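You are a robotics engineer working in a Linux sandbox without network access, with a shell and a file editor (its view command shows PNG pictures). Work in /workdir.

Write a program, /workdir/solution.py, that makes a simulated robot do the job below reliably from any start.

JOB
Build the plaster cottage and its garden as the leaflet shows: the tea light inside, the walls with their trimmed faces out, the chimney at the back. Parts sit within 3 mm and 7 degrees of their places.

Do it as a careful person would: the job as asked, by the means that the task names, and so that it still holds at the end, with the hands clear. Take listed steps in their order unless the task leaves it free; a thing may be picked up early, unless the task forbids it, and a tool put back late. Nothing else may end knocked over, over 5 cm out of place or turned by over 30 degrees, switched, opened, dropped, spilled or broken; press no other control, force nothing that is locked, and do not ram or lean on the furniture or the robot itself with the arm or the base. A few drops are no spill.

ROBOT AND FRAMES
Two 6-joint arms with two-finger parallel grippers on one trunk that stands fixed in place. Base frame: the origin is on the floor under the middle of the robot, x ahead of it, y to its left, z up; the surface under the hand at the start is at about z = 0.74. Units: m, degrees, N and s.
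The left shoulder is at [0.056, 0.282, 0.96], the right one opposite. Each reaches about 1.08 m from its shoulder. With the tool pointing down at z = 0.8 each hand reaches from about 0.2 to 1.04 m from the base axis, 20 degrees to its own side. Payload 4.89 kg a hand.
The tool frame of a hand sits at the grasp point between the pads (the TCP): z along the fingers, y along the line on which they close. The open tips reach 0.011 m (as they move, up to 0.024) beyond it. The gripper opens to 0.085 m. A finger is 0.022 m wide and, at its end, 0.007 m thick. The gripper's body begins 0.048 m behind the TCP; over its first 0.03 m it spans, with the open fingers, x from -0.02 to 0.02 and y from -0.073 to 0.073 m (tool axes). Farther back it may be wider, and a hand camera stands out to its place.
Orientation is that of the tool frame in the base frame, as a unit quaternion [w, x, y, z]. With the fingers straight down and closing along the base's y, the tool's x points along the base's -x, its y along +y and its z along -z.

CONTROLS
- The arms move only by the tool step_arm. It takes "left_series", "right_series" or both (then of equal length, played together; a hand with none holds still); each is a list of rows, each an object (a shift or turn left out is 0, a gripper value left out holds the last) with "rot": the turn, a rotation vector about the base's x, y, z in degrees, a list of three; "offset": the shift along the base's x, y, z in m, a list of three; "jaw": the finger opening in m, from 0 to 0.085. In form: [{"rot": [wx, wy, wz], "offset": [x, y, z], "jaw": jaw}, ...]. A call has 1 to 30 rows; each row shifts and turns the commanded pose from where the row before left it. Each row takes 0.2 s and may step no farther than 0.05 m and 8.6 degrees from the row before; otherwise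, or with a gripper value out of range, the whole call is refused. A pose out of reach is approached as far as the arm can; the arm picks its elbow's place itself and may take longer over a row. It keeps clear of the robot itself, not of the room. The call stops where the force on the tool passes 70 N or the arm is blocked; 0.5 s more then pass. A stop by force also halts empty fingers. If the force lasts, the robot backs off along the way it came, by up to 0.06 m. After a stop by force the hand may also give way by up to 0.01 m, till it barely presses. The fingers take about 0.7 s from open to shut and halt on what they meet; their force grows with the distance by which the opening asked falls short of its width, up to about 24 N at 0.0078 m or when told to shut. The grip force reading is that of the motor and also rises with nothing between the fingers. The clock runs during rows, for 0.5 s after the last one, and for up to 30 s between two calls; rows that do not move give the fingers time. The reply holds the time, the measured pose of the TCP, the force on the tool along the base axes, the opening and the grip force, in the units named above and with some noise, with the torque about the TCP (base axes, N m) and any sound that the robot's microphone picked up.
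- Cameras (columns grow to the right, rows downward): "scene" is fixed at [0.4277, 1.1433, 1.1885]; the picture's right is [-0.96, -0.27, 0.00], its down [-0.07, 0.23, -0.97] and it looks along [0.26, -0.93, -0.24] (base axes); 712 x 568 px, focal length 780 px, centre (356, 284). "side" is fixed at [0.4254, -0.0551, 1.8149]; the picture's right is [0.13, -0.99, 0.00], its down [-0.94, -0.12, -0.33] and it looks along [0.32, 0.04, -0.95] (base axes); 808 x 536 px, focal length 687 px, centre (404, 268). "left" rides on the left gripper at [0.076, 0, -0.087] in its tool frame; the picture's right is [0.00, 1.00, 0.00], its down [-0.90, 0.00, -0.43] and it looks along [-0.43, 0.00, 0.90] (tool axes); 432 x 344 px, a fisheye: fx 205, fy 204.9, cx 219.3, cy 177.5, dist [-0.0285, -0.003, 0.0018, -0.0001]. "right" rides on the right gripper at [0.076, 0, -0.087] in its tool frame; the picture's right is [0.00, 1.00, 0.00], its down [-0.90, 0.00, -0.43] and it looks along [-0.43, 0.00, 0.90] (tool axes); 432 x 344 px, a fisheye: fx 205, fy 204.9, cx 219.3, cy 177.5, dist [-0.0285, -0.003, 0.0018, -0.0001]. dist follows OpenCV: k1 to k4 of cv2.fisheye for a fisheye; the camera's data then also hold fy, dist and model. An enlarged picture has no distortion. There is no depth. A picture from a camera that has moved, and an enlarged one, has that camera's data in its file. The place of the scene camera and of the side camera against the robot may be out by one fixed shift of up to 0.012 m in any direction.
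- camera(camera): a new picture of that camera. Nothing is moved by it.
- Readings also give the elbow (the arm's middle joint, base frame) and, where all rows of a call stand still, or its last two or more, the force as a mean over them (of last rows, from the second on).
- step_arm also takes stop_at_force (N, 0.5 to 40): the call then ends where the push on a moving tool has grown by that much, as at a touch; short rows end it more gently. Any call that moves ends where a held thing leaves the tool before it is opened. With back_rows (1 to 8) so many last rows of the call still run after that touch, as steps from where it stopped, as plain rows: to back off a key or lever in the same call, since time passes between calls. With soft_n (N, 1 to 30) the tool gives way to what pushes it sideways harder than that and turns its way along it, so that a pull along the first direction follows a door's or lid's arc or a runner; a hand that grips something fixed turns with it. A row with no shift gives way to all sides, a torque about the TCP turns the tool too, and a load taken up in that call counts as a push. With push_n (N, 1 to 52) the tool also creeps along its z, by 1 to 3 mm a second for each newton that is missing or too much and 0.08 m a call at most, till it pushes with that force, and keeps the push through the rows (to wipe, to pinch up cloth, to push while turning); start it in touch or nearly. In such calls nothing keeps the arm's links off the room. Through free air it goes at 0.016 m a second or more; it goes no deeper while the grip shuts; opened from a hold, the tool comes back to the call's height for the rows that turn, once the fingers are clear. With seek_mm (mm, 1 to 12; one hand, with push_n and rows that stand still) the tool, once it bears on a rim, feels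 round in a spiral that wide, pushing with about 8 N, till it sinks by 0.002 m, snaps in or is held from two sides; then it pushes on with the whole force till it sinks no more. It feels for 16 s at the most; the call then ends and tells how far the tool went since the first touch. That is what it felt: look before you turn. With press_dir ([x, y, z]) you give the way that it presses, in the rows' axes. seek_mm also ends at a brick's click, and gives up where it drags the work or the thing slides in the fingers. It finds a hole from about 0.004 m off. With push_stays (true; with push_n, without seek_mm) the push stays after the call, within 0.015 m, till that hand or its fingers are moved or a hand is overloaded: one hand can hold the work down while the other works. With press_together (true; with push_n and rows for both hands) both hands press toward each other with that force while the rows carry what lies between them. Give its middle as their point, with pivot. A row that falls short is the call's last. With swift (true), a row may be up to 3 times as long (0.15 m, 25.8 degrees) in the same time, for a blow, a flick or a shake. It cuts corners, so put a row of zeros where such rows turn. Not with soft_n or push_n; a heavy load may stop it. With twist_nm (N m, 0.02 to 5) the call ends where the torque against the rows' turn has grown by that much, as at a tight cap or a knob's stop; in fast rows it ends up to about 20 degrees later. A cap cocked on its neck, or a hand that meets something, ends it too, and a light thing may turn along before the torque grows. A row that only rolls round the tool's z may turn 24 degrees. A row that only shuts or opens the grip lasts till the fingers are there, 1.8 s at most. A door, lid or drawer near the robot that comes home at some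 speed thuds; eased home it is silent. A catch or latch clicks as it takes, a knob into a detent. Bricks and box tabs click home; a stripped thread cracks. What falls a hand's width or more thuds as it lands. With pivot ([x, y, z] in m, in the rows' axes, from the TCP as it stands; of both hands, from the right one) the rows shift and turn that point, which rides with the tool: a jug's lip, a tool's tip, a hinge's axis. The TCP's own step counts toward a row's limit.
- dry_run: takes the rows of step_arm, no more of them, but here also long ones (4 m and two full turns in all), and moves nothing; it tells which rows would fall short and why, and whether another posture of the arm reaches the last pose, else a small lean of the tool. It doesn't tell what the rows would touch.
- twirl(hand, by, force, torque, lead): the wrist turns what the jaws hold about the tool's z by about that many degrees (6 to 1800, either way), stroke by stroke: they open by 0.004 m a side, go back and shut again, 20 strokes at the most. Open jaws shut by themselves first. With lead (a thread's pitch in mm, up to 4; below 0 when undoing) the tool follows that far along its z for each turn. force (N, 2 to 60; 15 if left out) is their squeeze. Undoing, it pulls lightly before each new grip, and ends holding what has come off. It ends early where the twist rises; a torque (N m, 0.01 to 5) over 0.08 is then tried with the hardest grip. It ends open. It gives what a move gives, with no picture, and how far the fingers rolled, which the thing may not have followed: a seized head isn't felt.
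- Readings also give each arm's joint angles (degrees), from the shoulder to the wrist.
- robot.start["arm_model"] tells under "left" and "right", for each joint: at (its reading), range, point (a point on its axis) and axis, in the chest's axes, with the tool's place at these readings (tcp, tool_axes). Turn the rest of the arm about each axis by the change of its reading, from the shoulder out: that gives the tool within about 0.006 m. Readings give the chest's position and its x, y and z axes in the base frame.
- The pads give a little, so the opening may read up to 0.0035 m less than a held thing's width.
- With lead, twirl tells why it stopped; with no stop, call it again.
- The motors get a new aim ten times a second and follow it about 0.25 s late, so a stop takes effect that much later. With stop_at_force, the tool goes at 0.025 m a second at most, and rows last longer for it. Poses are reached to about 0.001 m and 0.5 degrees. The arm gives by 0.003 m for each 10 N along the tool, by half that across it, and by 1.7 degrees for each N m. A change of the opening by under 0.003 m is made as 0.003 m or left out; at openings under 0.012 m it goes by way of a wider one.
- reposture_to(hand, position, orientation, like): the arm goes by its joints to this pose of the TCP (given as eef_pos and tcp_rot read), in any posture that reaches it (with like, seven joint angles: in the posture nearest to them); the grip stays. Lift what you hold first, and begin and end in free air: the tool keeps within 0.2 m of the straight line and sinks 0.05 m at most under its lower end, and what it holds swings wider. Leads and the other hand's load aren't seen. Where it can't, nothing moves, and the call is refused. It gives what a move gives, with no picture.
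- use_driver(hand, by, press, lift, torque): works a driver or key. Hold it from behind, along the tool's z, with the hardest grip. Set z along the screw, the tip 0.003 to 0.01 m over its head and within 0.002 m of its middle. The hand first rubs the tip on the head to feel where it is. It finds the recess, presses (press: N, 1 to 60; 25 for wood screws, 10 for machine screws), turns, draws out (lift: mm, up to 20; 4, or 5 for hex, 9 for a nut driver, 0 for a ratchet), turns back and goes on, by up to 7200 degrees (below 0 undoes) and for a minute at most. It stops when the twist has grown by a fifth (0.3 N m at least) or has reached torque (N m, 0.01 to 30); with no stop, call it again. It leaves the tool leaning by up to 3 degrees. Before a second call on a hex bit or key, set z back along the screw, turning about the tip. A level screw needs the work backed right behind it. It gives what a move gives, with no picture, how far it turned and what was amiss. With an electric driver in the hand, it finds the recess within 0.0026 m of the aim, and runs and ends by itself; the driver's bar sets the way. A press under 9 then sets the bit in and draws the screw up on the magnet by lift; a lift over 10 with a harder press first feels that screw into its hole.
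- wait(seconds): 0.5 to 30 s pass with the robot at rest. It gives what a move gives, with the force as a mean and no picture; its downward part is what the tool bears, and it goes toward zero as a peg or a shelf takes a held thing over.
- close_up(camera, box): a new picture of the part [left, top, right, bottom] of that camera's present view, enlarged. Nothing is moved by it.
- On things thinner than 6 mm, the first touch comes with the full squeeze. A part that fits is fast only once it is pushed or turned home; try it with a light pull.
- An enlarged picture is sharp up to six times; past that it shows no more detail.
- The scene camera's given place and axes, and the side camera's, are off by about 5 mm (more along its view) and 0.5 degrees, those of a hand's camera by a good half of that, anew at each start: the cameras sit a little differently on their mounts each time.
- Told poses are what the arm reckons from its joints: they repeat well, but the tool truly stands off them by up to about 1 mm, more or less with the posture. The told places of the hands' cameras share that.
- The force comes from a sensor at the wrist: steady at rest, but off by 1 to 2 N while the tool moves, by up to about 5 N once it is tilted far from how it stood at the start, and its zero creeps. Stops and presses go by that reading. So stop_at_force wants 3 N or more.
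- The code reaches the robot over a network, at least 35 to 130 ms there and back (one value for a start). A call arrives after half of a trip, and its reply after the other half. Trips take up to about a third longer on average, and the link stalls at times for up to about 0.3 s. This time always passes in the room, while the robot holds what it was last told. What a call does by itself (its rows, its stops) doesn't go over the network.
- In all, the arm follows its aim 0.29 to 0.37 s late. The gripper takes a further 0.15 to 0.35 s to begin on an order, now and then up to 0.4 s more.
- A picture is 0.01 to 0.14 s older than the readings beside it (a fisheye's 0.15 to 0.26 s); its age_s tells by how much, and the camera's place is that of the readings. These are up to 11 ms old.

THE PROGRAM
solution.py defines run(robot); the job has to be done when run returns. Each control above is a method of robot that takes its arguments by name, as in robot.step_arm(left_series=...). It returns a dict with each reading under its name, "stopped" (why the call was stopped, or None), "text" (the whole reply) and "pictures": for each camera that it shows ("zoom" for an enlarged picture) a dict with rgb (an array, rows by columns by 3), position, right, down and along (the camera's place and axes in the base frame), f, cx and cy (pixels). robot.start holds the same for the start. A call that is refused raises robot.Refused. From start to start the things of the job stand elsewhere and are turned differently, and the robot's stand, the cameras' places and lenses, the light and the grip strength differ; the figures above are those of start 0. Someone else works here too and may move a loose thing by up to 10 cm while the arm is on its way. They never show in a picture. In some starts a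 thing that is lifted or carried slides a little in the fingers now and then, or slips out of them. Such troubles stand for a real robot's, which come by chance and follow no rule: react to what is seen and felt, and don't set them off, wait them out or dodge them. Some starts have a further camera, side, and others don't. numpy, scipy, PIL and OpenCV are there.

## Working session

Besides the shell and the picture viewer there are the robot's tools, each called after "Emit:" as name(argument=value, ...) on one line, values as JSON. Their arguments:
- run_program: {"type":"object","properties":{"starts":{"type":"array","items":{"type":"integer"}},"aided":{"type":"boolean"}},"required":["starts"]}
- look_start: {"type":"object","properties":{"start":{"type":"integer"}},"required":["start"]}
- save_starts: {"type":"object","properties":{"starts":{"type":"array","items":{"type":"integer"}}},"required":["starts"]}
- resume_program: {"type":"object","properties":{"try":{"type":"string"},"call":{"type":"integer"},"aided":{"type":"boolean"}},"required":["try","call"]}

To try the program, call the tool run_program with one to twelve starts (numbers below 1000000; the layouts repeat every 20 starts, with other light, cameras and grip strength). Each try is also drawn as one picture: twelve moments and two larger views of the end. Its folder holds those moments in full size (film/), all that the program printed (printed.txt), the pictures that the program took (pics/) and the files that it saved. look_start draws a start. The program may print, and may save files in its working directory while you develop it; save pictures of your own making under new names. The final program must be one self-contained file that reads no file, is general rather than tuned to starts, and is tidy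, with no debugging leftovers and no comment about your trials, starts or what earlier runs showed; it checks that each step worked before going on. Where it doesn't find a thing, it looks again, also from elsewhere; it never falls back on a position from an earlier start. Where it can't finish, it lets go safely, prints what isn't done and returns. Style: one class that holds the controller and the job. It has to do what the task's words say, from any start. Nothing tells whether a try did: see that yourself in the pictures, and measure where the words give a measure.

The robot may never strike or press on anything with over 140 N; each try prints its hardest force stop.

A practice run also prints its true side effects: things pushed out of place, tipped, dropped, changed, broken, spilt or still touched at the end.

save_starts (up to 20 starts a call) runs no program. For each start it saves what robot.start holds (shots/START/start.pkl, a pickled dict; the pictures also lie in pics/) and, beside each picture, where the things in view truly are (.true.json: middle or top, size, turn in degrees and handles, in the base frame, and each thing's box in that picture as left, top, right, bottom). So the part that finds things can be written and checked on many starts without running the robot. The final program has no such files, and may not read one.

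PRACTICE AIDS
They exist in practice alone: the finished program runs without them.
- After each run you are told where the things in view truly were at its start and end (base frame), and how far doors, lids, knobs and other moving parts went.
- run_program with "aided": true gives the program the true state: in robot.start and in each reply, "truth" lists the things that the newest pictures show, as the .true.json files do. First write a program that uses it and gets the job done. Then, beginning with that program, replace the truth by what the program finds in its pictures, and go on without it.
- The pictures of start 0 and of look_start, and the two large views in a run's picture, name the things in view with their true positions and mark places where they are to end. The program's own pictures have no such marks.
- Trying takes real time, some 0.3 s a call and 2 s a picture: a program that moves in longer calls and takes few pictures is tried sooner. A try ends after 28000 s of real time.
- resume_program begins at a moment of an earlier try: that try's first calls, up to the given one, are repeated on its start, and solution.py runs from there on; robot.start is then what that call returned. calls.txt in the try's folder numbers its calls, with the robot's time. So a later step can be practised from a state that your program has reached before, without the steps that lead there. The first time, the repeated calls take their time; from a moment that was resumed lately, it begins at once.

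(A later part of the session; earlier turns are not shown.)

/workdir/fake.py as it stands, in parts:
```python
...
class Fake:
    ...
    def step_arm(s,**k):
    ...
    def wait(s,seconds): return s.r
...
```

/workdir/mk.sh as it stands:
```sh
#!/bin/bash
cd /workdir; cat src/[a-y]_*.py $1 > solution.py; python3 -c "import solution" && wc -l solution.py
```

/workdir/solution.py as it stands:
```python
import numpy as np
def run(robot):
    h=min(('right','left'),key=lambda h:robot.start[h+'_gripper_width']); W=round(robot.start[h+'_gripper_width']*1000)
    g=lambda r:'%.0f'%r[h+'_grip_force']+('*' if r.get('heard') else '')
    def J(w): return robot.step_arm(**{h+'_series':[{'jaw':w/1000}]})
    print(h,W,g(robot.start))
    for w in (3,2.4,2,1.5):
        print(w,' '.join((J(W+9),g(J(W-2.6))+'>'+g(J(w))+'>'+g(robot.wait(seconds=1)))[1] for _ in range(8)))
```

```bash
cd /workdir && ./mk.sh && wc -l solution.py && diff solution.py tmp/sol_041.py && echo same; ls src; cat src/h_robot.py
```

```text
1908 solution.py
1908 solution.py
same
a_geom.py
b_models.py
c_vision.py
d_find.py
e_arm.py
f_plan.py
h_robot.py
i_look.py
j_job.py


# ---------------------------------------------------------------- the controller and the job

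TABLE, TABLE_TINT = 0.74, np.array([0.93, 1.0, 1.05])
NEAREST_WALL = -0.55
TRAVEL_LEVEL = 0.125
PARKS = {"right": (0.36, -0.33, 1.05), "left": (0.33, 0.48, 1.05)}
TILES = [(0.93, -0.28), (0.93, -0.5), (0.93, -0.72), (0.67, -0.72), (0.67, -0.5), (0.67, -0.28),
         (0.67, -0.05), (0.93, -0.05), (0.93, 0.18), (0.67, 0.18)]
TILE_RADIUS = 0.175
FROM_ABOVE, FROM_ASIDE, FROM_ELSEWHERE = (16, 26, 36, 46), (36, 44), (4, 22, 30, 42)
KIT = ("leaflet", "base", "rack", "roof", "tree", "tree", "toadstool", "frog", "light", "chimney")
FURNISHINGS = ("leaflet", "base", "rack")
SEATED, SURE, LIKELY = 0.76, 0.52, 0.3
TOUCH, DRIFT_GAIN = 4.0, 0.25
TRIAL_LEANS = [(0, 0), (0.12, 0.12), (-0.12, -0.12), (-0.12, 0.12), (0.12, -0.12)]
# Plaster cracks in a hard grip, so the jaws are asked for little less than a part's width, and least for a thin part.
SQUEEZE, THIN_SQUEEZE, SLIP = 3.5 * MM, 2.6 * MM, 1.4 * MM
THIN, APPROACH = 12 * MM, 22 * MM
NUDGES = MM * np.array([(0, 0), (2, 0), (-2, 0), (0, 1.3), (0, -1.3), (1.2, 0.7), (-1.2, -0.7), (1.2, -0.7),
                        (-1.2, 0.7), (0, 0), (4, 0), (-4, 0)])
# Parts that no seat centres are held to this share of the allowed misfit, a little more with each move.
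UNGUIDED = {"frog": 0.68, "roof": 0.55}
MOVES, ATTEMPTS, ROUNDS = 6, 7, 3


class CottageBuilder:
    """The controller and the job. A step that doesn't work out raises RuntimeError, and its part is begun afresh."""

    def __init__(self, robot):
        self.robot, self.readings = robot, robot.start
        self.setbacks = (RuntimeError, ValueError, robot.Refused)
        self.hands = {}
        for name in HANDS:
            lens, tool = make_view(robot.start["pictures"][name], np.eye(4), 1), self.tool(name)
            self.hands[name] = Record(name=name, aim=tool, opening=WIDEST, lens=lens, seat=invert(tool) @ lens.told,
                                      mount=np.eye(4), calibrated=False,
                                      balance=colour_balance(lens, TABLE, TABLE_TINT))
        self.hand = None
        self.load = None
        self.lifts = 0
        self.things = []
        self.table = Record(pose=upright(0, 0, TABLE), place=None, front=np.inf)
        for kind in KIT:
            self.add(kind)
        self.leaflet, self.base, self.rack = self.things[:3]
        self.wall = min(NEAREST_WALL, posture("right", self.tool("right")).links[:, 1].min() - LINK_RADIUS - 0.025)

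    # ------------------------------------------------------------ what is known of the things

    def add(self, kind, frame=None, support=None):
        thing = Record(kind=kind, shape=SHAPES[kind], pose=None, support=support, place=None, lost=True, hunted=False,
                       obstacles=[])
        self.things.append(thing)
        if frame is not None:
            self.settle(thing, frame)

    def settle(self, thing, frame):
        """Notes a thing's pose; what stands on it goes with it."""
        for other in self.things:
            if other.support is thing:
                self.settle(other, frame @ invert(thing.pose) @ other.pose)
        if thing.pose is None:
            self.table.front = min(self.table.front, carry(frame, thing.shape.corners)[:, 0].min())
        touchable = UP * 2 * MM * (thing.kind == "base")
        thing.pose, thing.lost = frame, False
        thing.obstacles = [make_obstacle(carry(frame, piece) - touchable) for piece in thing.shape.pieces]

    def miss(self, thing):
        """Notes that a thing has to be found again, and returns the setback that this is."""
        thing.lost, thing.support, thing.place, thing.obstacles = True, None, None, []
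        return RuntimeError(f"the {thing.kind} isn't where it was")

    def known(self, thing):
        """Whether the poses of a thing and of all that bears it are sure."""
        return not thing.lost and (thing.support is None or self.known(thing.support))

    def riders(self, thing):
        """All that stands on a thing, directly or not."""
        return [rider for other in self.things if other.support is thing for rider in (other, *self.riders(other))]

    def obstacles(self, but=None):
        room = [box((0, 2), (-2, 2), [TABLE]), box((-1, 2), (-2, self.wall), [3])]
        standing = [thing for thing in self.things if thing is not but]
        if self.load:
            held = self.load.part
            standing = [thing for thing in standing if thing is not held and thing.support is not held]
        return [make_obstacle(piece) for piece in room] + [piece for thing in standing for piece in thing.obstacles]

    def blockers(self, but=None):
        """What may hide a thing: all the others whose poses are sure."""
        return [(thing.pose, thing.shape.solid, (12 if thing is self.leaflet else 1.5) * MM) for thing in self.things
                if thing is not but and self.known(thing)]

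    # ------------------------------------------------------------ moving

    def tool(self, name=None):
        name = name or self.hand.name
        w, x, y, z = self.readings[name + "_tcp_rot"]
        return pose(self.readings[name + "_eef_pos"], Rotation.from_quat([x, y, z, w]).as_rotvec())

    def gap(self):
        return self.readings[self.hand.name + "_gripper_width"]

    def step(self, rows, **options):
        self.readings = self.robot.step_arm(**{self.hand.name + "_series": rows}, **options)

    def play(self, tools, **options):
        """Sends one row for each pose; False if the robot stopped on the way."""
        rows = [{"offset": (end - start)[:3, 3].tolist(), "rot": (turn_between(start, end) / DEG).tolist(),
                 "jaw": self.hand.opening} for start, end in zip([self.hand.aim, *tools], tools)]
        self.hand.aim = tools[-1]
        for first in range(0, len(rows), ROWS_A_CALL):
            self.step(rows[first:first + ROWS_A_CALL], **options)
            if self.readings["stopped"]:
                self.hand.aim = self.tool()
                return False
        return True

    def near(self, goal):
        return length((goal - self.tool())[:3, 3]) < 2 * MM and length(turn_between(self.tool(), goal)) < DEG

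    def go(self, *stops, step=ROW_SHIFT):
        """Moves through free air by way of these poses and comes to rest at the last."""
        for _ in range(3):
            tools = [self.hand.aim]
            for stop in stops:
                tools += between(self.hand.name, tools[-1], stop, step)
            if not self.play(tools[1:] + [stops[-1]]):
                raise RuntimeError("the arm was " + self.readings["stopped"])
            for _ in range(4):
                if self.near(stops[-1]):
                    self.hand.aim = blend(self.hand.aim, self.tool(), DRIFT_GAIN)
                    return
                self.readings = self.robot.wait(seconds=0.5)
            self.hand.aim, stops = self.tool(), stops[-1:]
        raise RuntimeError("the arm fell short")

    def line_up(self, goal, point):
        """Puts a point that rides with the tool closely over where the goal has it.

        The joints move in small jumps, so slightly different leans about that point are tried.
        """
        for k, lean in enumerate(TRIAL_LEANS):
            self.go(goal @ pose(point) @ pose(turn=(*np.radians(lean), 0)) @ pose(-point), step=0.01)
            if length((carry(self.tool(), point) - carry(goal, point))[:2]) < (0.35 + 0.07 * k) * MM:
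                break

    def feel(self, offset, step):
        """Moves slowly by the offset; False if something is met on the way."""
        start, way = self.hand.aim, unit(offset)
        free = self.play(between(self.hand.name, start, shifted(start, offset), step), stop_at_force=TOUCH)
        if not free:
            self.hand.aim = shifted(start, way * (way @ (self.tool() - start)[:3, 3]))
        return free

    def set_fingers(self, opening):
        self.hand.opening = opening
        self.play([self.hand.aim])

    def cargo(self):
        """Points on the hand and on what it holds, in the tool's axes."""
        if self.load is None:
            return gripper(self.hand.opening).skin
        shape = self.load.part.shape
        points = carry(self.load.held, np.vstack([shape.corners, shape.points]))
        return np.vstack([gripper(self.load.grip.width).skin, points])

    def aloft(self, tool, level=TRAVEL_LEVEL):
        """The pose, raised till the hand and its load are at that level over the table, and within reach."""
        lowest = carry(tool, self.cargo())[:, 2].min()
        return within_reach(self.hand.name, shifted(tool, UP * max(0.0, TABLE + level - lowest)))

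    def above(self, tool, least):
        """The nearest pose over this one, at least so much higher, where the hand and its load are well clear."""
        skin = self.cargo() if self.load else np.vstack([self.cargo(), gripper(WIDEST).skin])
        obstacles = self.obstacles()
        for lift in np.arange(least, 0.16, 0.01):
            raised = within_reach(self.hand.name, shifted(tool, way_up(tool) * lift), LEAST_SPARE)
            if clearance(carry(raised, skin), obstacles, 0.02) > 0.011:
                break
        return raised

    def berth(self, tool):
        """The pose, or one a little to its side from which the load passes its neighbours better going up or down."""
        points, obstacles = carry(tool, self.cargo()), self.obstacles()
        offsets = np.vstack([np.zeros(3), post(oval(0, 0, 7 * MM, count=8), [0])])
        best = max(offsets, key=lambda offset: clearance(points + offset, obstacles, 6 * MM) - 0.3 * length(offset))
        return within_reach(self.hand.name, shifted(tool, best), LEAST_SPARE)

    def rise(self):
        """Lifts the hand, and its load, clear of all that is near."""
        lifted = shifted(self.hand.aim, way_up(self.hand.aim) * 0.014)
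        stops = [within_reach(self.hand.name, lifted, LEAST_SPARE)]
        if self.load and not np.allclose(self.berth(lifted), stops[0]):
            stops.append(self.berth(lifted))
        self.go(*stops, self.above(stops[-1], 0.008), step=0.014)

    def travel(self, goal):
        """Moves to a pose in free air, over the top of everything unless it is close by."""
        name, start, skin, obstacles = self.hand.name, self.hand.aim, self.cargo(), self.obstacles()
        levels = (0, TRAVEL_LEVEL, 0.18, 0.24, 0.3)[int(length((goal - start)[:2, 3]) > 0.08):]
        wanted = min(0.02, room_for(name, [start, goal], skin, obstacles) - 2 * MM)
        for share, inward, level in product((1, 0.4), (0, 0.12), levels):
            first, last = self.aloft(start, level), self.aloft(goal, level)
            drawn = [shifted(tool, unit(-tool[:3, 3] * [1, 1, 0]) * inward) for tool in (first, last) if inward]
            stops = [start, first, *drawn, last, goal]
            stops = [start] + [stop for before, stop in zip(stops, stops[1:]) if not np.allclose(before, stop)]
            tools = np.array([start] + [tool for pair in zip(stops, stops[1:]) for tool in between(name, *pair, 0.015)])
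            reachable = posture(name, tools).spare.min() > LEAST_SPARE / 2
            if reachable and room_for(name, tools, skin, obstacles) >= wanted * share:
                return self.go(*stops[1:] or [goal])
        raise RuntimeError("no clear way for the hand")

    def park(self):
        self.hand.opening = WIDEST
        self.travel(shifted(pointing_down(), PARKS[self.hand.name]))

    def use(self, name):
        """Makes this the working hand, with the other one out of its way."""
        if self.hand is None:
            self.hand = self.hands[HANDS[1 - HANDS.index(name)]]
        if self.hand.name != name:
            self.park()
            self.hand = self.hands[name]
```

```bash
cd /workdir && cat src/j_job.py
```

```text
    # ------------------------------------------------------------ where parts can go

    def placed(self, name):
        return next((thing for thing in self.things if thing.place == name), None)

    def spot(self, name):
        """A place of the leaflet, as a seat on what bears it."""
        kind, x, y, z, yaw = PLACES[name]
        if kind == "chimney":
            return make_spot(self.placed("roof"), upright(0, PEG * MM, RIDGE_TOP * MM), kind, name)
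        outward = pose((0, -0.4 * MM * kind.endswith("gable"), 0))
        return make_spot(self.base, upright(x * MM, y * MM, z * MM, yaw * DEG) @ outward, kind, name)

    def free_slots(self, part):
        """The empty slots of the rack, and for a gable those of the base, that would take a panel either way round."""
        slots = [(self.rack, x, y) for size, x, y in RACK_SLOTS if part.kind.endswith(size)]
        if part.kind.endswith("gable"):
            slots += [(self.base, x, y) for kind, x, y, _, _ in PLACES.values() if kind.endswith("gable")]
        others = [thing.pose[:3, 3] for thing in self.things if thing is not part and thing.support]
        spots = [make_spot(support, upright(x * MM, y * MM, FLOOR * MM, yaw), "panel")
                 for support, x, y in slots for yaw in (0, np.pi)]
        return [spot for spot in spots
                if all(length(other - (spot.support.pose @ spot.seat)[:3, 3]) > 0.02 for other in others)]

    def rests(self, part, tilts=(0,)):
        """Spots of free table where a part can be set down at these tilts."""
        obstacles, radius = self.obstacles(part)[1:], part.shape.radius
        grid = box(np.arange(self.table.front + radius + 0.01, 0.96, 0.025), np.arange(-0.55, 0.25, 0.025),
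                   [TABLE + 5 * MM])
        rooms = np.array([clearance(point[None], obstacles, radius + 0.06) - radius for point in grid])
        chosen = []
        for k in np.argsort(length(grid[:, :2] - (0.68, -0.15)) - 5 * rooms):
            if rooms[k] > 0.01 and len(chosen) < 6 and all(length(grid[k] - point) > 0.1 for point in chosen):
                chosen.append(grid[k])
        return [make_spot(self.table, upright(x, y, 0, yaw) @ tipped(part.kind, tilt), "table") for x, y, _ in chosen
                for tilt in tilts for yaw in np.arange(0, (2 * np.pi if tilt else period(part.kind)) or DEG, 30 * DEG)]

    def scene(self, part):
        return Record(kind=part.kind, obstacles=self.obstacles(part), hand=self.hand.name, known={})

    def plan(self, parts, spot):
        """The easiest of the parts to bring to the spot, and its next move; a fallen one is first stood up."""
        options = []
        for part in parts:
            if tilt_of(part.pose) < LEANING:
                goals, rests = [spot], self.free_slots(part) or self.rests(part)
            else:
                goals, rests = self.rests(part), self.rests(part, TILTS[part.kind][0])
            move = goals and first_move(self.scene(part), part.pose, goals, rests)
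            if move:
                options.append((part, move))
        if not options:
            raise RuntimeError(f"no {parts[0].kind} can be reached")
        return min(options, key=lambda option: option[1].cost)

    # ------------------------------------------------------------ moving one part

    def holds(self):
        """Whether something keeps the fingers from the opening asked."""
        return self.gap() > self.hand.opening + SLIP

    def take(self, part, grip):
        """Grips a part and lifts it clear."""
        tool = part.pose @ grip.tool
        self.hand.opening = grip.opening
        self.travel(self.above(tool, 0.02))
        view = self.picture(carry(part.pose, part.shape.corners * 1.5))
        found = judge(view, part.kind, part.pose, 3 * MM, 3 * DEG, self.blockers(part))
        if found.count and found.share < 0.4:
            raise self.miss(part)
        if not self.feel((tool - self.hand.aim)[:3, 3] + way_up(tool) * 4 * MM, 4 * MM):
            raise self.miss(part)
        self.go(tool)
        slack = (invert(self.tool()) @ tool)[:3, 3] * [1, 0, 1]
        self.set_fingers(grip.width - (THIN_SQUEEZE if grip.width < THIN else SQUEEZE))
        if not self.holds() or self.gap() > grip.width + 2 * MM:
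            self.set_fingers(grip.opening)
            raise self.miss(part)
        part.support, part.place, part.hunted = None, None, False
        held = shifted(invert(grip.tool), slack)
        self.load = Record(part=part, grip=grip, gripped=held, held=held)
        self.lifts += 1
        self.rise()

    def in_hand(self, view):
        """The part's pose in the tool's axes as the view shows it; as last known where the view can't tell."""
        load, shape = self.load, self.load.part.shape
        if load.grip.width < THIN:
            pads = view.tool @ pose((0, 0, tip_reach(load.grip.width) - 8 * MM))
            pads[:3, 0], pads[:3, 2] = np.cross(way_up(pads), pads[:3, 1]), -way_up(pads)
            found = fit_edge_on(view, shape, view.tool @ load.gripped, pads)
            if found.change[1] < MM and abs(found.change[2]) < 5.5 * DEG:
                found.pose = view.tool @ load.gripped
        else:
            found = fit([view], shape, view.tool @ load.gripped, [0, 0, 9 * MM, 0, 0, 0])
        return invert(view.tool) @ found.pose if found.share > 0.5 else load.held

    def sight(self, move, shift):
        """Renews, from one picture, how far the part has slid between the pads and where its seat is."""
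        load, support = self.load, move.spot.support
        goal = support.pose @ move.seat
        view = self.picture(np.vstack([carry(self.tool() @ load.held, load.part.shape.corners * 1.2),
                                       post(oval(*goal[:2, 3], load.part.shape.radius + 0.04), [goal[2, 3]])]))
        if not self.holds():
            raise RuntimeError(f"the {load.part.kind} slipped")
        load.held = self.in_hand(view)
        self.settle(load.part, view.tool @ load.held)
        if support is not self.table and not self.confirm(view, support, shift, shift / 0.15):
            raise self.miss(support)

    def seek(self, width):
        """Feels round for the hole in a spiral, with a light push."""
        self.step([{"jaw": self.hand.opening}] * 3, push_n=7, seek_mm=width, press_dir=[0, 0, -1])
        self.hand.aim = self.tool()

    def leeway(self):
        """How far past its seat to feel for it, given that the part may have slid less than it seems."""
        return 6 * MM + length((self.load.held - self.load.gripped)[:3, 3])

    def narrows(self, move):
        """How far over its seat the held part first comes close to the seat's rim or to a neighbour."""
        points, obstacles = carry(move.spot.support.pose @ move.seat, self.load.part.shape.points), self.obstacles()
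        heights = np.arange(0.1, move.spot.entry + 4 * MM, -2 * MM)
        tight = (height for height in heights if clearance(points + UP * height, obstacles, 0.01) < 3.5 * MM)
        return next(tight, move.spot.entry)

    def put(self, move):
        """Carries the held part to its seat, feels it home and lets go."""
        spot, part, start = move.spot, self.load.part, self.narrows(move) + APPROACH

        def over(height, nudge=(0, 0)):
            return shifted(spot.support.pose @ move.seat @ pose((*nudge, 0)), UP * height) @ invert(self.load.held)

        def short():
            return (self.tool() - over(0))[2, 3]

        self.travel(self.above(self.aloft(over(start)), 0))
        self.sight(move, 8 * MM)
        hover = self.berth(over(start))
        self.go(self.above(hover, 0.01), hover, step=0.03)
        rim = 0.0
        for touches, nudge in enumerate(NUDGES):
            self.sight(move, 3 * MM)
            before = spot.support.pose
            self.line_up(over(start, nudge), self.load.held[:3, 3])
            touched = not self.feel(-UP * (start + self.leeway()), 1.4 * MM)
            if not self.holds():
                raise RuntimeError(f"the {part.kind} slipped")
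            if touched and short() < spot.entry + 0.012:
                rim = max(rim, self.tool()[2, 3])
                if spot.seek and touches >= spot.touches and short() > 3.5 * MM:
                    self.seek(spot.seek)
                if abs(short()) < spot.home or rim - self.tool()[2, 3] > spot.entry - 2.5 * MM:
                    break
            self.go(shifted(self.hand.aim, UP * (start - short())), step=0.006)
        else:
            raise RuntimeError(f"the {part.kind} doesn't go into its place")
        if spot.support.place:
            self.sight(move, 5 * MM)
            self.go(shifted(self.hand.aim, (before - spot.support.pose)[:3, 3]), step=MM)
            self.settle(spot.support, before)
        self.let_go(spot.support.pose @ move.seat, None if spot.support is self.table else spot.support)

    def let_go(self, frame, support=None):
        load, self.load = self.load, None
        self.set_fingers(load.grip.opening)
        load.part.support = support
        self.settle(load.part, frame)
        self.rise()

    def recover(self):
        """Frees the hand after a setback: a dropped part is noted as lost, a held one is set down on the table."""
        self.readings = self.robot.wait(seconds=1)
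        self.hand.aim = self.tool()
        if self.load and not self.holds() and self.hand.opening > THIN + SQUEEZE:
            self.set_fingers(self.hand.opening - SQUEEZE)
        if self.load and not self.holds():
            self.settle(self.load.part, self.tool() @ self.load.held)
            self.miss(self.load.part)
            self.load = None
        self.rise()
        if self.load:
            self.survey()
            part, grip = self.load.part, self.load.grip
            rests = self.rests(part, (0, *TILTS[part.kind][0]))
            start = shifted(pointing_down(), PARKS[self.hand.name]) @ invert(grip.tool)
            move = rests and best_move(self.scene(part), start, rests, np.inf, [grip], [self.hand.name])
            if not move:
                raise RuntimeError(f"there is no room to set the {part.kind} down")
            self.put(move)

    # ------------------------------------------------------------ the whole job

    def misfit(self, part, spot):
        """How far a part is from its seat, as a share of what is allowed."""
        off = invert(spot.support.pose @ spot.seat) @ part.pose
        turn = wrap(heading(off), period(part.kind)) if period(part.kind) else 0.0
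        return max(length(off[:3, 3]) / (3 * MM), np.hypot(turn, tilt_of(off)) / (7 * DEG))

    def fill(self, name):
        """Moves a part, by as many steps as it takes, till it is seen to sit in one place of the leaflet.

        A seat that guides its part can only leave it too high, which shows from aside; the frog is seen from above.
        """
        spot = self.spot(name)
        parts = [part for part in self.things if part.kind == PLACES[name][0] and part.place in (None, name)]
        for part in parts:
            part.place = None
        for moves in range(MOVES):
            part = min(parts, key=lambda part: self.misfit(part, spot))
            if self.misfit(part, spot) < 2:
                part.support = spot.support
                least = SURE if part.hunted or part.kind in ("fence", "roof") else SEATED
                self.inspect(part, FROM_ABOVE if part.kind == "frog" else FROM_ASIDE, least)
                allowed = 1 if self.riders(part) else min(1, UNGUIDED.get(part.kind, 1) + 0.05 * moves)
                if self.misfit(part, spot) < allowed:
                    part.place = name
                    return
            in_the_way = length((spot.support.pose @ spot.seat - part.pose)[:3, 3]) < part.shape.radius
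            part, move = self.plan([part] if in_the_way else parts, spot)
            self.use(move.hand)
            before = part.pose
            self.inspect(part, FROM_ABOVE)
            if length((part.pose - before)[:3, 3]) < 5 * MM and length(turn_between(before, part.pose)) < 4 * DEG:
                self.use(move.hand)
                self.take(part, move.grip)
                self.put(move)
        raise RuntimeError("it doesn't come to its place")

    def persist(self, name):
        """Fills a place, starting afresh after each setback; False if that doesn't help."""
        for attempt in range(ATTEMPTS):
            try:
                if attempt:
                    self.recover()
                self.survey()
                for earlier in takewhile(lambda other: other != name, PLACES):
                    if not self.placed(earlier):
                        self.fill(earlier)
                self.fill(name)
                return True
            except self.setbacks as setback:
                print(f"{name}: {setback}")
        return False

    def finish(self, names):
        """Fills these places in their order, then goes over them again till no part has had to be moved."""
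        for _ in range(ROUNDS):
            lifts = self.lifts
            if not all(self.persist(name) for name in names):
                return False
            if self.lifts == lifts:
                break
        return True

    def withdraw(self):
        """Lowers anything still held till it bears, lets go and parks the hand."""
        try:
            self.readings = self.robot.wait(seconds=0.5)
            self.hand.aim = self.tool()
            if self.load:
                self.feel(UP * (TABLE - carry(self.tool(), self.cargo())[:, 2].min()), 3 * MM)
                self.let_go(self.tool() @ self.load.held)
            self.rise()
            self.park()
        except self.setbacks as setback:
            print(f"parking: {setback}")

    def build(self):
        """Follows the leaflet; the walls are checked before the roof hides them."""
        names = list(PLACES)
        roof = names.index("roof")
        if self.persist(names[0]) and self.finish(names[1:roof]):
            self.finish(names[roof:])
        self.withdraw()
        missing = [name for name in names if not self.placed(name)]
        print("Not done: " + ", ".join(missing) if missing else "The cottage and its garden are built.")


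def run(robot):
    CottageBuilder(robot).build()
```

```bash
cd /workdir && grep -h "gripped" runs/040_start*/log.txt | head -60; sed -n 128,133p runs/040_start56/calls.txt | cut -c1-250; sed -n 341,346p runs/040_start56/calls.txt | cut -c1-250; cat src/z_spy.py
```

```text
90s c62 r   gripped light [0.2 0.5 0.5] gap 35.1 8.6
132s c88 l   gripped heart gable [1.  0.6 1. ] gap 10.1 21.7
170s c107 r   gripped heart gable [0.6 0.2 0.7] gap 10.1 22.0
212s c127 l   gripped door gable [0.5 0.2 0.9] gap 10.1 17.9
246s c146 l   gripped wall [-0.3 -0.4  0.8] gap 10.1 21.9
292s c170 l   gripped wall [-0.2  0.2  0.9] gap 10.1 21.9
372s c212 r   gripped roof [ 1.3  0.8 -0.1] gap 21.8 17.9
402s c230 r   gripped chimney [ 0.2  1.1 -0.2] gap 25.0 18.3
432s c250 r   gripped tree [ 0.3  0.1 -0. ] gap 32.0 16.8
485s c275 r   gripped tree [ 0.8 -0.1  0. ] gap 32.4 17.6
515s c293 r   gripped frog [-0.4 -0.7 -0.2] gap 28.1 17.7
554s c313 r   gripped toadstool [ 0.3  0.  -0.1] gap 32.0 18.2
596s c335 l   gripped fence [0.5 0.2 0.3] gap 8.2 28.3
626s c354 l   gripped fence [1.4 0.4 0.4] gap 8.2 28.4
94s c60 r   gripped light [1.4 0.2 0.4] gap 35.6 12.9
124s c79 r   gripped heart gable [0.1 0.  1. ] gap 10.1 20.7
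155s c97 r   gripped door gable [-0.   0.4  0.8] gap 10.1 21.4
194s c118 r   gripped wall [-0.   0.3  1. ] gap 10.1 20.3
237s c139 r   gripped wall [0.2 0.1 0.9] gap 10.1 20.9
291s c169 r   gripped roof [0.2 0.5 0.1] gap 22.1 20.6
322s c188 r   gripped chimney [ 0.8  0.5 -0.2] gap 24.9 20.2
355s c211 r   gripped tree [0.8 0.4 0. ] gap 31.9 19.8
387s c231 r   gripped tree [ 0.9 -0.4 -0.1] gap 32.5 20.9
420s c249 r   gripped frog [-0.8 -0.2 -0.3] gap 28.0 17.4
456s c268 r   gripped toadstool [ 0.9  0.5 -0.1] gap 31.6 20.3
492s c290 r   gripped fence [-0.4  0.6  0.4] gap 8.1 26.6
533s c311 r   gripped fence [-0.7  0.2  0. ] gap 60.8 20.2
77s c48 r   gripped light [-0.2 -0.4  0.6] gap 35.5 8.7
106s c66 r   gripped heart gable [-0.3  0.1  0.9] gap 10.1 17.8
142s c88 r   gripped door gable [-1.1  0.3  0.8] gap 10.1 18.0
197s c118 r   gripped wall [-0.2 -0.   0.9] gap 10.1 18.9
269s c151 r   gripped wall [0.2 0.3 0.8] gap 10.1 18.2
355s c192 r   gripped roof [0.4 0.3 0.1] gap 22.1 18.1
386s c210 r   gripped roof [-1.7 -0.2  0.5] gap 22.1 17.6
415s c230 r   gripped chimney [-1.9  0.5 -0.2] gap 24.7 16.8
445s c250 r   gripped tree [-1.4 -0.1 -0.1] gap 31.9 17.1
502s c277 r   gripped tree [-1.6 -0.2 -0.1] gap 31.9 17.1
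537s c296 r   gripped frog [ 0.  -0.2 -0.2] gap 28.1 17.6
574s c315 r   gripped toadstool [-1.2  0.3 -0.1] gap 31.9 17.6
629s c339 r   gripped fence [-0.6  0.5  0.4] gap 7.9 22.9
666s c359 r   gripped fence [-0.7  0.4  0.2] gap 7.9 23.0
104s c64 r   gripped light [0.5 0.3 0.4] gap 35.1 16.2
136s c84 r   gripped heart gable [-0.4 -0.4  0.8] gap 9.9 22.9
166s c100 r   gripped heart gable [-0.9  0.1  0.8] gap 9.9 22.9
226s c132 r   gripped door gable [-0.9  0.4  0.8] gap 9.9 23.7
257s c150 r   gripped wall [-1.2 -0.4  0.9] gap 9.9 22.6
333s c184 r   gripped wall [1.6 0.7 0.7] gap 9.9 22.7
468s c242 r   gripped roof [-1.1  0.   0. ] gap 22.0 21.7
555s c285 r   gripped roof [-0.  -0.7  0.4] gap 22.0 21.8
587s c307 r   gripped chimney [ 0.9  0.1 -0.1] gap 24.8 21.9
622s c330 r   gripped tree [ 1.  -0.2  0. ] gap 32.1 17.0
661s c351 r   gripped tree [ 0.7 -0.3 -0.3] gap 32.3 20.3
695s c372 r   gripped frog [ 1.  -0.3 -0. ] gap 28.0 17.4
736s c392 r   gripped toadstool [-0.2 -0.3 -0.1] gap 31.6 17.9
771s c411 r   gripped fence [-0.2 -0.1  0.4] gap 8.0 28.9
802s c429 r   gripped fence [-0.8 -0.1  0.3] gap 8.0 29.5
136s c85 l   gripped light [-0.   0.5  0.4] gap 35.3 13.4
166s c103 l   gripped heart gable [ 0.9 -0.2  0.9] gap 9.9 22.2
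200s c123 l   gripped door gable [-0.3 -0.5  0.9] gap 9.9 18.5
232s c142 l   gripped wall [-0.5 -0.2  0.7] gap 9.9 23.0
128 200.3 s close_up
129 202.8 s step_arm
130 203.8 s step_arm
131 205.3 s step_arm
132 206.5 s step_arm
133 210.2 s step_arm
341 592.5 s close_up
342 595.1 s step_arm
343 596.2 s step_arm
344 597.6 s step_arm
345 599.1 s step_arm
346 601.5 s step_armcat: src/z_spy.py: No such file or directory
```

```bash
cd /workdir && cat mk.sh; cat z_spy.py; grep -H "gripped" runs/0*_start*/log.txt | awk '{f=$NF; g=$(NF-1); if (g<12) print $1, f}' | sed 's/:.* / /' | awk '{a[$1]=a[$1]" "$2} END{for(k in a) print k, a[k]}' | sort | tail -70
```

```text
#!/bin/bash
cd /workdir; cat src/[a-y]_*.py $1 > solution.py; python3 -c "import solution" && wc -l solution.py

import pickle,traceback,time
np.set_printoptions(precision=1,suppress=True,linewidth=200)
NAMES={'garden base':'base','panel rack':'rack','door gable':'door gable','heart gable':'heart gable','window wall':'wall','picket fence':'fence','cottage roof':'roof','chimney':'chimney','battery tea light':'light','garden tree':'tree','toadstool':'toadstool','pond frog':'frog','leaflet':'leaflet'}
LOG=open('log.txt','w',buffering=1)
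def log(*a): print(*a,file=LOG)
def desc(T): return np.r_[T[:3,3]*1000,np.cross(UP,T[:3,2])[:2]/DEG,heading(T)/DEG]
def delta(A,B): return np.r_[(B-A)[:3,3]*1000,turn_between(A,B)/DEG]
class Spy:
    def __init__(s,r): s.r=r; s.start=r.start; s.Refused=r.Refused; s.truth=r.start.get('truth'); s.pic=None; s.calls=0; s.stop=None
    def __getattr__(s,k):
        def f(**a):
            o=getattr(s.r,k)(**a); s.calls+=1
            if o.get('pictures'): s.pic=list(o['pictures'].values())[0]
            if o.get('truth') is not None: s.truth=o['truth']
            if o.get('stopped') and 'as was asked' not in o['stopped'] and 'it sank' not in o['stopped']: log('   STOP',s.calls,o['stopped'][:300]); s.stop=1
            if o.get('heard'): log('   SOUND',s.calls,o['heard'])
            return o
        return f
B=[None]
_judge=judge
def judge(view,kind,frame,shift,turn,blockers):
    f=_judge(view,kind,frame,shift,turn,blockers); view.last=f
    if shift==3*MM and turn==3*DEG: B[0].L(f'v{view.n} hover',kind,f'share {f.share:.2f} merit {f.merit:.2f} n {f.count}',delta(frame,f.pose)[[0,1,5]],B[0].err(kind,frame))
    return f
_hunt=hunt
def hunt(views,kind,frames,blockers):
    f=_hunt(views,kind,frames,blockers); pickle.dump((kind,[v.n for v in views],f.pose),open('h%03d.pkl'%views[0].n,'wb')); B[0].L('HUNT',[v.n for v in views],kind,f'merit {f.merit:.2f} share {f.share:.2f} whole {f.whole:.2f} tilt {tilt_of(f.pose)/DEG:.0f}',desc(f.pose),B[0].err(kind,f.pose)); return f
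FAULTS=[]
INJECT=False
ONLY=None
class Saver(CottageBuilder):
    n=0
    def L(s,*a): log(f"{s.readings['t']:.0f}s c{s.robot.calls} {s.hand.name[0] if s.hand else ''}",*a)
    def err(s,kind,T):
        c=carry(T,SHAPES[kind].middle); ts=[t for t in s.robot.truth or [] if NAMES.get(t['name'])==kind]
        if not ts or kind=='leaflet': return ''
        t=min(ts,key=lambda t:length(c-t['centre']))
        return f"err {(c-t['centre'])*1000} yaw {wrap(heading(T)-t['yaw']*DEG,period(kind) or 1e-9)/DEG:.1f} tilt {t['tilt']}"
    def picture(self,points=None):
        v=super().picture(points); v.n=self.n
        p=dict(self.robot.pic); p.update(truth=self.robot.truth,tool=v.tool,jaw=self.gap(),hand=self.hand.name,balance=self.hand.balance,mount=self.hand.mount,
            things=[(t.kind,t.pose,t.place) for t in self.things if not t.lost],lost=[(t.kind,t.pose) for t in self.things if t.lost],wall=self.wall,table=TABLE,held=(self.load.part.kind,self.load.gripped) if self.load else None,t=self.readings['t'])
        p['rgb']=cv2.imencode('.png',np.ascontiguousarray(p['rgb']))[1]
        pickle.dump(p,open('v%03d.pkl'%self.n,'wb')); self.n+=1
        return v
    def calibrate(s,thing):
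        v=super().calibrate(thing); s.L('calibrated',delta(np.eye(4),s.hand.mount),'z %.4f'%thing.pose[2,3],s.err(thing.kind,thing.pose)); return v
    def sighting(s,view,thing):
        f=super().sighting(view,thing)
        if f and f.merit>.2: s.L(f'v{view.n} sighting',thing.kind,'%.2f'%f.merit,s.err(thing.kind,f.pose))
        return f
    def confirm(s,view,thing,*a,**k):
        b=thing.pose; r=super().confirm(view,thing,*a,**k); f=view.last
        s.L(f'v{view.n} confirm',thing.kind,'' if r else 'FAIL',f'merit {f.merit:.2f} share {f.share:.2f} n {f.count} d',delta(b,f.pose)[[0,1,5]],s.err(thing.kind,f.pose)); return r
    def plan(s,parts,spot):
        c=time.process_time(); p,m=super().plan(parts,spot); s.L('== PLAN',spot.place,m.hand,'relay' if not m.spot.place else '',f'cost {m.cost:.1f}',desc(m.grip.tool),'w %.0f'%(m.grip.width*1000),'at',desc(p.pose),'cpu %.0f'%(time.process_time()-c)); s.name=spot.place; return p,m
    def line_up(s,goal,point):
        c=s.robot.calls; super().line_up(goal,point); s.L('  line',s.robot.calls-c,(carry(s.tool(),point)-carry(goal,point))*1000,delta(goal,s.tool())[3:],'spare %.0f'%(posture(s.hand.name,s.tool()).spare*1000))
    def feel(s,offset,step):
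        g=shifted(s.hand.aim,offset); r=super().feel(offset,step); s.L('  feel',r,'load' if s.load else '',delta(g,s.tool()),np.array(s.readings[s.hand.name+'_force'])); return r
    def true_of(s):
        T=s.tool()@s.load.gripped; c=carry(T,s.load.part.shape.middle); ts=[t for t in s.robot.truth or [] if NAMES.get(t['name'])==s.load.part.kind]
        if not ts: return None,None
        t=min(ts,key=lambda t:length(c-t['centre'])); e=(np.array(t['centre'])-c)*1000; y=s.tool()[:3,1]
        return np.array([e@unit(np.cross(y,UP)),e@y,e[2]]),t
    def in_hand(s,view):
        H=super().in_hand(view); e,t=s.true_of(); P=view.tool@s.load.gripped; Q=view.tool@H; y=view.tool[:3,1]; ax=unit(np.cross(y,UP))
        m=s.load.part.shape.middle; dc=(carry(Q,m)-carry(P,m))*1000
        s.L(f'v{view.n}   in hand {s.load.part.kind} centre',np.array([dc@ax,dc[2]]),'foot %.1f'%((Q-P)[:3,3]@ax*1000),'turn %.1f'%(turn_between(P,Q)@y/DEG),*(('true',e,'tilt',t['tilt']) if t else ())); return H
    def seek(s,w):
        z=s.tool(); super().seek(w); s.L('  SEEK',delta(z,s.tool())[:3],str(s.readings['stopped'])[30:90])
    def rise(s):
        if s.load and not hasattr(s.load,'e'):
            s.load.e=s.true_of()[0]; s.L('  gripped',s.load.part.kind,s.load.e,'gap %.1f'%(s.gap()*1000),s.readings[s.hand.name+'_grip_force'])
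        super().rise()
    def drop(s,how):
        s.L('INJECT',how); o=s.hand.opening; s.load.e=None
        row={'jaw':min(.085,s.load.grip.width+.006)}
        s.robot.step_arm(**{s.hand.name+'_series':[row]}); s.robot.wait(seconds=.5)
        s.readings=s.robot.step_arm(**{s.hand.name+'_series':[{'jaw':o}]}); raise RuntimeError('INJECTED')
    def travel(s,goal):
        f=next((f for f in FAULTS if s.load and f[0]==s.name and hasattr(s.load,'e')),None)
        if f:
            FAULTS.remove(f)
            if f[1]: super().travel(s.above(blend(s.hand.aim,goal,f[1]),0))
            s.drop(f)
        super().travel(goal)
    def play(s,tools,**o):
        r=super().play(tools,**o)
        if s.load and getattr(s.load,'e',None) is not None:
            e,t=s.true_of()
            if t and abs(e[2]-s.load.e[2])>1.9: s.L('  TRUE-SLIDE',s.load.part.kind,e-s.load.e,'tilt',t['tilt'],'gap %.1f'%(s.gap()*1000),'z %.3f'%t['centre'][2],'rows',len(tools)); s.load.e=e
        return r
    def misfit(s,part,spot):
        r=super().misfit(part,spot)
        if r<3 and (r>1e-6) and getattr(s,'mf',None)!=r: s.L('misfit %.2f'%r,spot.place,desc(invert(spot.support.pose@spot.seat)@part.pose)); s.mf=r
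        return r
    def recover(s):
        s.L('RECOVER',traceback.format_exc().splitlines()[-1]); super().recover()
    def miss(s,thing):
        s.L('MISS',thing.kind,traceback.extract_stack()[-2].name,traceback.extract_stack()[-2].lineno); return super().miss(thing)
    def locate(s,part,point):
        s.L('LOCATE',part.kind,'%.3f %.3f'%tuple(point)); return super().locate(part,point)
def run(robot):
    b=B[0]=Saver(Spy(robot))
    if INJECT:
        rng=np.random.default_rng(int(robot.start['pictures']['left']['rgb'].sum())); names=list(PLACES)
        FAULTS.extend((names[k],float(rng.choice([0,0,.15,.4]))) for k in rng.choice(13,4,replace=False)); log('FAULTS',FAULTS)
    try: b.build()
    except Exception: log(traceback.format_exc()); print(traceback.format_exc()[-100:])
    b.L('END')
runs/018_start1/log.txt  8.6 8.9 10.1 9.9
runs/018_start2/log.txt  25.4 30.7 30.8 30.3 30.8 32.4
runs/018_start3/log.txt  24.3 33.2 32.4 31.3 34.4 32.3
runs/018_start4/log.txt  18.2 19.1 19.0 19.4 19.2
runs/018_start5/log.txt  22.3 22.1 21.4 22.0 30.0 29.9
runs/018_start6/log.txt  27.0 26.1 27.3 21.9 35.2 35.2
runs/018_start7/log.txt  16.0 15.5 16.6 16.6 21.7 20.0
runs/018_start8/log.txt  20.0 20.1 20.0 20.6 19.4 20.5 20.7 19.6 20.5
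runs/020_start0/log.txt  19.1 19.6 18.8 19.0 19.3 18.0 18.5
runs/020_start10/log.txt  24.6 24.0 24.6 24.0 23.6 32.4 32.8
runs/020_start11/log.txt  27.3 26.6 27.2 27.3 33.4 35.4
runs/020_start13/log.txt  26.3 25.8 25.4 26.1 34.9 33.9
runs/020_start9/log.txt  17.2 16.9 16.9 17.2 20.4 20.7
runs/027_start100/log.txt  26.5 26.0 20.2 20.2 19.6 17.8 18.7
runs/027_start101/log.txt  16.9 18.1 18.0 17.8 15.4
runs/027_start102/log.txt  20.6 21.8 21.1 21.7 20.5 20.1
runs/027_start104/log.txt  19.7 20.0 19.7 19.6 19.6 20.0 29.5 21.2
runs/027_start105/log.txt  19.8 17.0 18.7 19.6 18.0 18.4
runs/027_start12/log.txt  17.3 17.0 17.3 18.5 17.3
runs/027_start13/log.txt  19.0 19.5 21.4 18.9 16.8 20.6
runs/027_start4/log.txt  17.9 18.2 18.2 17.7 17.6 18.7 23.6
runs/029_start112/log.txt  19.1 19.9 18.9 18.8 18.6 16.4 15.7
runs/029_start113/log.txt  2.3 19.8 2.4 8.1 1.0 7.0
runs/029_start114/log.txt  20.8 20.5 20.1 21.8 21.5 18.9 28.3
runs/029_start115/log.txt  19.3 18.2 18.6 18.0 17.7 19.3
runs/029_start116/log.txt  17.9 20.1 19.6 19.1 24.6 27.1
runs/029_start117/log.txt  20.2 20.1 18.7 18.3 26.6 17.7
runs/029_start118/log.txt  20.3 20.1 18.2 20.3 18.1 25.3 26.0
runs/029_start119/log.txt  18.8 18.0 17.9 18.2
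runs/030_start120/log.txt  2.4 19.9 3.0 5.6 19.7 19.2 2.0 19.7
runs/030_start121/log.txt  17.7 17.6 17.9 17.5 17.8 18.3 19.2
runs/030_start122/log.txt  22.6 20.3 14.7 21.6 21.8 18.7 21.2 21.9
runs/030_start123/log.txt  17.8
runs/030_start124/log.txt  18.0
runs/030_start125/log.txt  21.9 20.6 21.8 21.3 21.2 22.9 21.5 21.3
runs/030_start126/log.txt  19.7 19.2 17.6 19.9 20.6
runs/030_start127/log.txt  18.9 19.6
runs/031_start120/log.txt  19.4 19.4 20.4 19.6 19.9 2.1 7.3 21.0
runs/031_start121/log.txt  18.0 18.2 18.2 18.7 18.3
runs/031_start122/log.txt  22.6 21.4 20.3 21.5 20.3 20.2
runs/031_start123/log.txt  19.1 17.8 19.5 18.8 17.8 20.2 17.9 17.7 22.6
runs/031_start124/log.txt  17.5 17.1 18.2 17.6 17.9 17.8 16.9 20.5 20.0 21.0
runs/031_start125/log.txt  21.6 21.3 21.6 21.9 20.2 21.0
runs/031_start126/log.txt  20.1 18.1 21.5 19.0 18.8 18.0 18.6 17.6
runs/031_start127/log.txt  16.2 17.0 15.8 19.3 16.1 18.9 19.2 20.3
runs/032_start128/log.txt  23.2 23.9 22.8 23.2 20.9 20.6
runs/032_start129/log.txt  18.1 20.6 20.5 19.8 17.1 17.6
runs/032_start130/log.txt  15.9 16.8 17.1 17.9 17.4 19.1 19.6
runs/032_start131/log.txt  18.8 18.6 18.0 20.1 25.7 19.4
runs/032_start132/log.txt  20.6 22.0
runs/032_start133/log.txt  19.2 18.7 18.8 19.0 23.5 25.3
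runs/032_start134/log.txt  19.6 18.8 18.9 18.3 18.9 21.9 22.6
runs/032_start135/log.txt  20.2 21.2 20.0 21.5 18.3 25.5
runs/032_start136/log.txt  20.2 20.2 21.4 20.2 21.6 18.0
runs/032_start137/log.txt  19.6 20.4 17.9 18.2 18.9 24.2
runs/032_start138/log.txt  19.8 18.1 19.5 18.6 17.3 24.1
runs/032_start139/log.txt  19.6 24.9 20.2 21.4 18.6 35.2
runs/040_start40/log.txt  21.7 22.0 17.9 21.9 21.9 28.3 28.4
runs/040_start41/log.txt  20.7 21.4 20.3 20.9 26.6
runs/040_start43/log.txt  17.8 18.0 18.9 18.2 22.9 23.0
runs/040_start45/log.txt  22.9 22.9 23.7 22.6 22.7 28.9 29.5
runs/040_start46/log.txt  22.2 18.5 23.0 22.0 28.3 29.4
runs/040_start47/log.txt  23.8 23.3 22.7 23.4 30.2 31.2
runs/040_start49/log.txt  22.8 23.9 22.7 22.0 29.0 29.8
runs/040_start50/log.txt  22.3 21.5 22.3 23.0 22.5 29.9 28.6
runs/040_start52/log.txt  16.9 18.5 17.8 17.7 18.4 20.7 21.2
runs/040_start54/log.txt  22.9 23.7 23.0 23.0 23.2 29.4 29.7
runs/040_start56/log.txt  25.7 25.6 26.9 25.4 31.8 33.1
runs/040_start59/log.txt  22.4 18.4 22.5 23.1 30.0 29.7
```

```bash
cd /workdir && grep -h gripped runs/018_start1/log.txt; cat > solution.py <<'EOF'
def run(robot):
    s=robot.start
    h=min(("left","right"),key=lambda h:s[h+"_gripper_width"])
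    print(h,s[h+"_gripper_width"],s[h+"_grip_force"])
    r=robot.step_arm(**{h+"_series":[{"jaw":0.003}]})
    print(r[h+"_gripper_width"],r[h+"_grip_force"],r.get("heard"))
    r=robot.wait(seconds=1)
    print(r[h+"_gripper_width"],r[h+"_grip_force"],r.get("heard"))
EOF
```

```text
77s c48 r   gripped light [-0.7  0.9  0.4] gap 35.6 9.9
114s c69 r   gripped heart gable [-0.4  1.4  0.8] gap 9.9 8.6
149s c87 r   gripped door gable [0.2 1.  0.8] gap 9.9 8.9
190s c107 r   gripped wall [-0.1 -1.   0.7] gap 9.9 10.1
235s c128 r   gripped wall [-0.8  1.3  0.5] gap 9.9 9.9
297s c154 r   gripped roof [-0.4 -0.   0. ] gap 22.0 21.2
330s c173 r   gripped chimney [-0.3  1.3 -0.3] gap 24.9 20.8
363s c194 r   gripped tree [-1.   0.7 -0. ] gap 31.9 20.7
395s c213 r   gripped tree [-1.1  1.3 -0. ] gap 32.3 20.5
428s c231 r   gripped frog [-0.  -0.4 -0.3] gap 27.9 21.1
```

Emit:
resume_program(try="040_start56", call=131)

```text
start 56: the program ran to its end; ended at 208 s after 2 calls; force stops 0; side effects: ct side0 is still touched; picture: runs/048_start56/film.png
truly, at the start (base frame, m): garden base middle [0.776, -0.105, 0.748], turned -90.0 degrees; door gable middle [0.784, 0.204, 0.797], turned -101.0 degrees; heart gable middle [0.762, 0.095, 0.797], turned -101.0 degrees; window wall middle [0.72, 0.217, 0.776], turned -101.0 degrees; picket fence middle [0.656, 0.23, 0.768], turned -101.0 degrees; window wall middle [0.699, 0.107, 0.776], turned -101.0 degrees; picket fence middle [0.635, 0.12, 0.768], turned -101.0 degrees; cottage roof middle [0.774, -0.398, 0.78], turned -43.0 degrees; chimney middle [0.798, -0.524, 0.754], turned 135.0 degrees; battery tea light middle [0.615, 0.005, 0.758], turned 95.0 degrees; garden tree middle [0.595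, -0.447, 0.772], turned -100.0 degrees; garden tree middle [0.699, -0.279, 0.772], turned -81.0 degrees; toadstool middle [0.648, -0.333, 0.758], turned -95.0 degrees; pond frog middle [0.571, -0.118, 0.746], turned -40.0 degrees; panel rack middle [0.709, 0.162, 0.748], turned -101.0 degrees; gift bow cast middle [0.627, 0.471, 0.746], turned -75.0 degrees
truly, at the end (base frame, m): garden base middle [0.776, -0.104, 0.748], turned -90.0 degrees; door gable middle [0.764, -0.105, 0.798], turned -90.0 degrees; heart gable middle [0.843, -0.105, 0.797], turned 90.0 degrees; window wall middle [0.721, 0.217, 0.777], turned -101.0 degrees; picket fence middle [0.656, 0.23, 0.768], turned -101.0 degrees; window wall middle [0.699, 0.107, 0.776], turned -101.0 degrees; picket fence middle [0.635, 0.12, 0.768], turned -101.0 degrees; cottage roof middle [0.774, -0.398, 0.78], turned -43.0 degrees; chimney middle [0.798, -0.524, 0.754], turned 135.0 degrees; battery tea light middle [0.804, -0.104, 0.766], turned 79.0 degrees; garden tree middle [0.595, -0.447, 0.772], turned -100.0 degrees; garden tree middle [0.699, -0.279, 0.772], turned -81.0 degrees; toadstool middle [0.648, -0.333, 0.758], turned -95.0 degrees; pond frog middle [0.571, -0.118, 0.746], turned -40.0 degrees; panel rack middle [0.709, 0.162, 0.748], turned -101.0 degrees; gift heart cast middle [0.711, 0.473, 0.746], turned -50.0 degrees
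left 0.0101 26.2
0.0101 28.3 None
0.0101 27.9 None
```

```bash
cd /workdir && sed -i 's/0.003/0.002/' solution.py && cat solution.py
```

```text
def run(robot):
    s=robot.start
    h=min(("left","right"),key=lambda h:s[h+"_gripper_width"])
    print(h,s[h+"_gripper_width"],s[h+"_grip_force"])
    r=robot.step_arm(**{h+"_series":[{"jaw":0.002}]})
    print(r[h+"_gripper_width"],r[h+"_grip_force"],r.get("heard"))
    r=robot.wait(seconds=1)
    print(r[h+"_gripper_width"],r[h+"_grip_force"],r.get("heard"))
```

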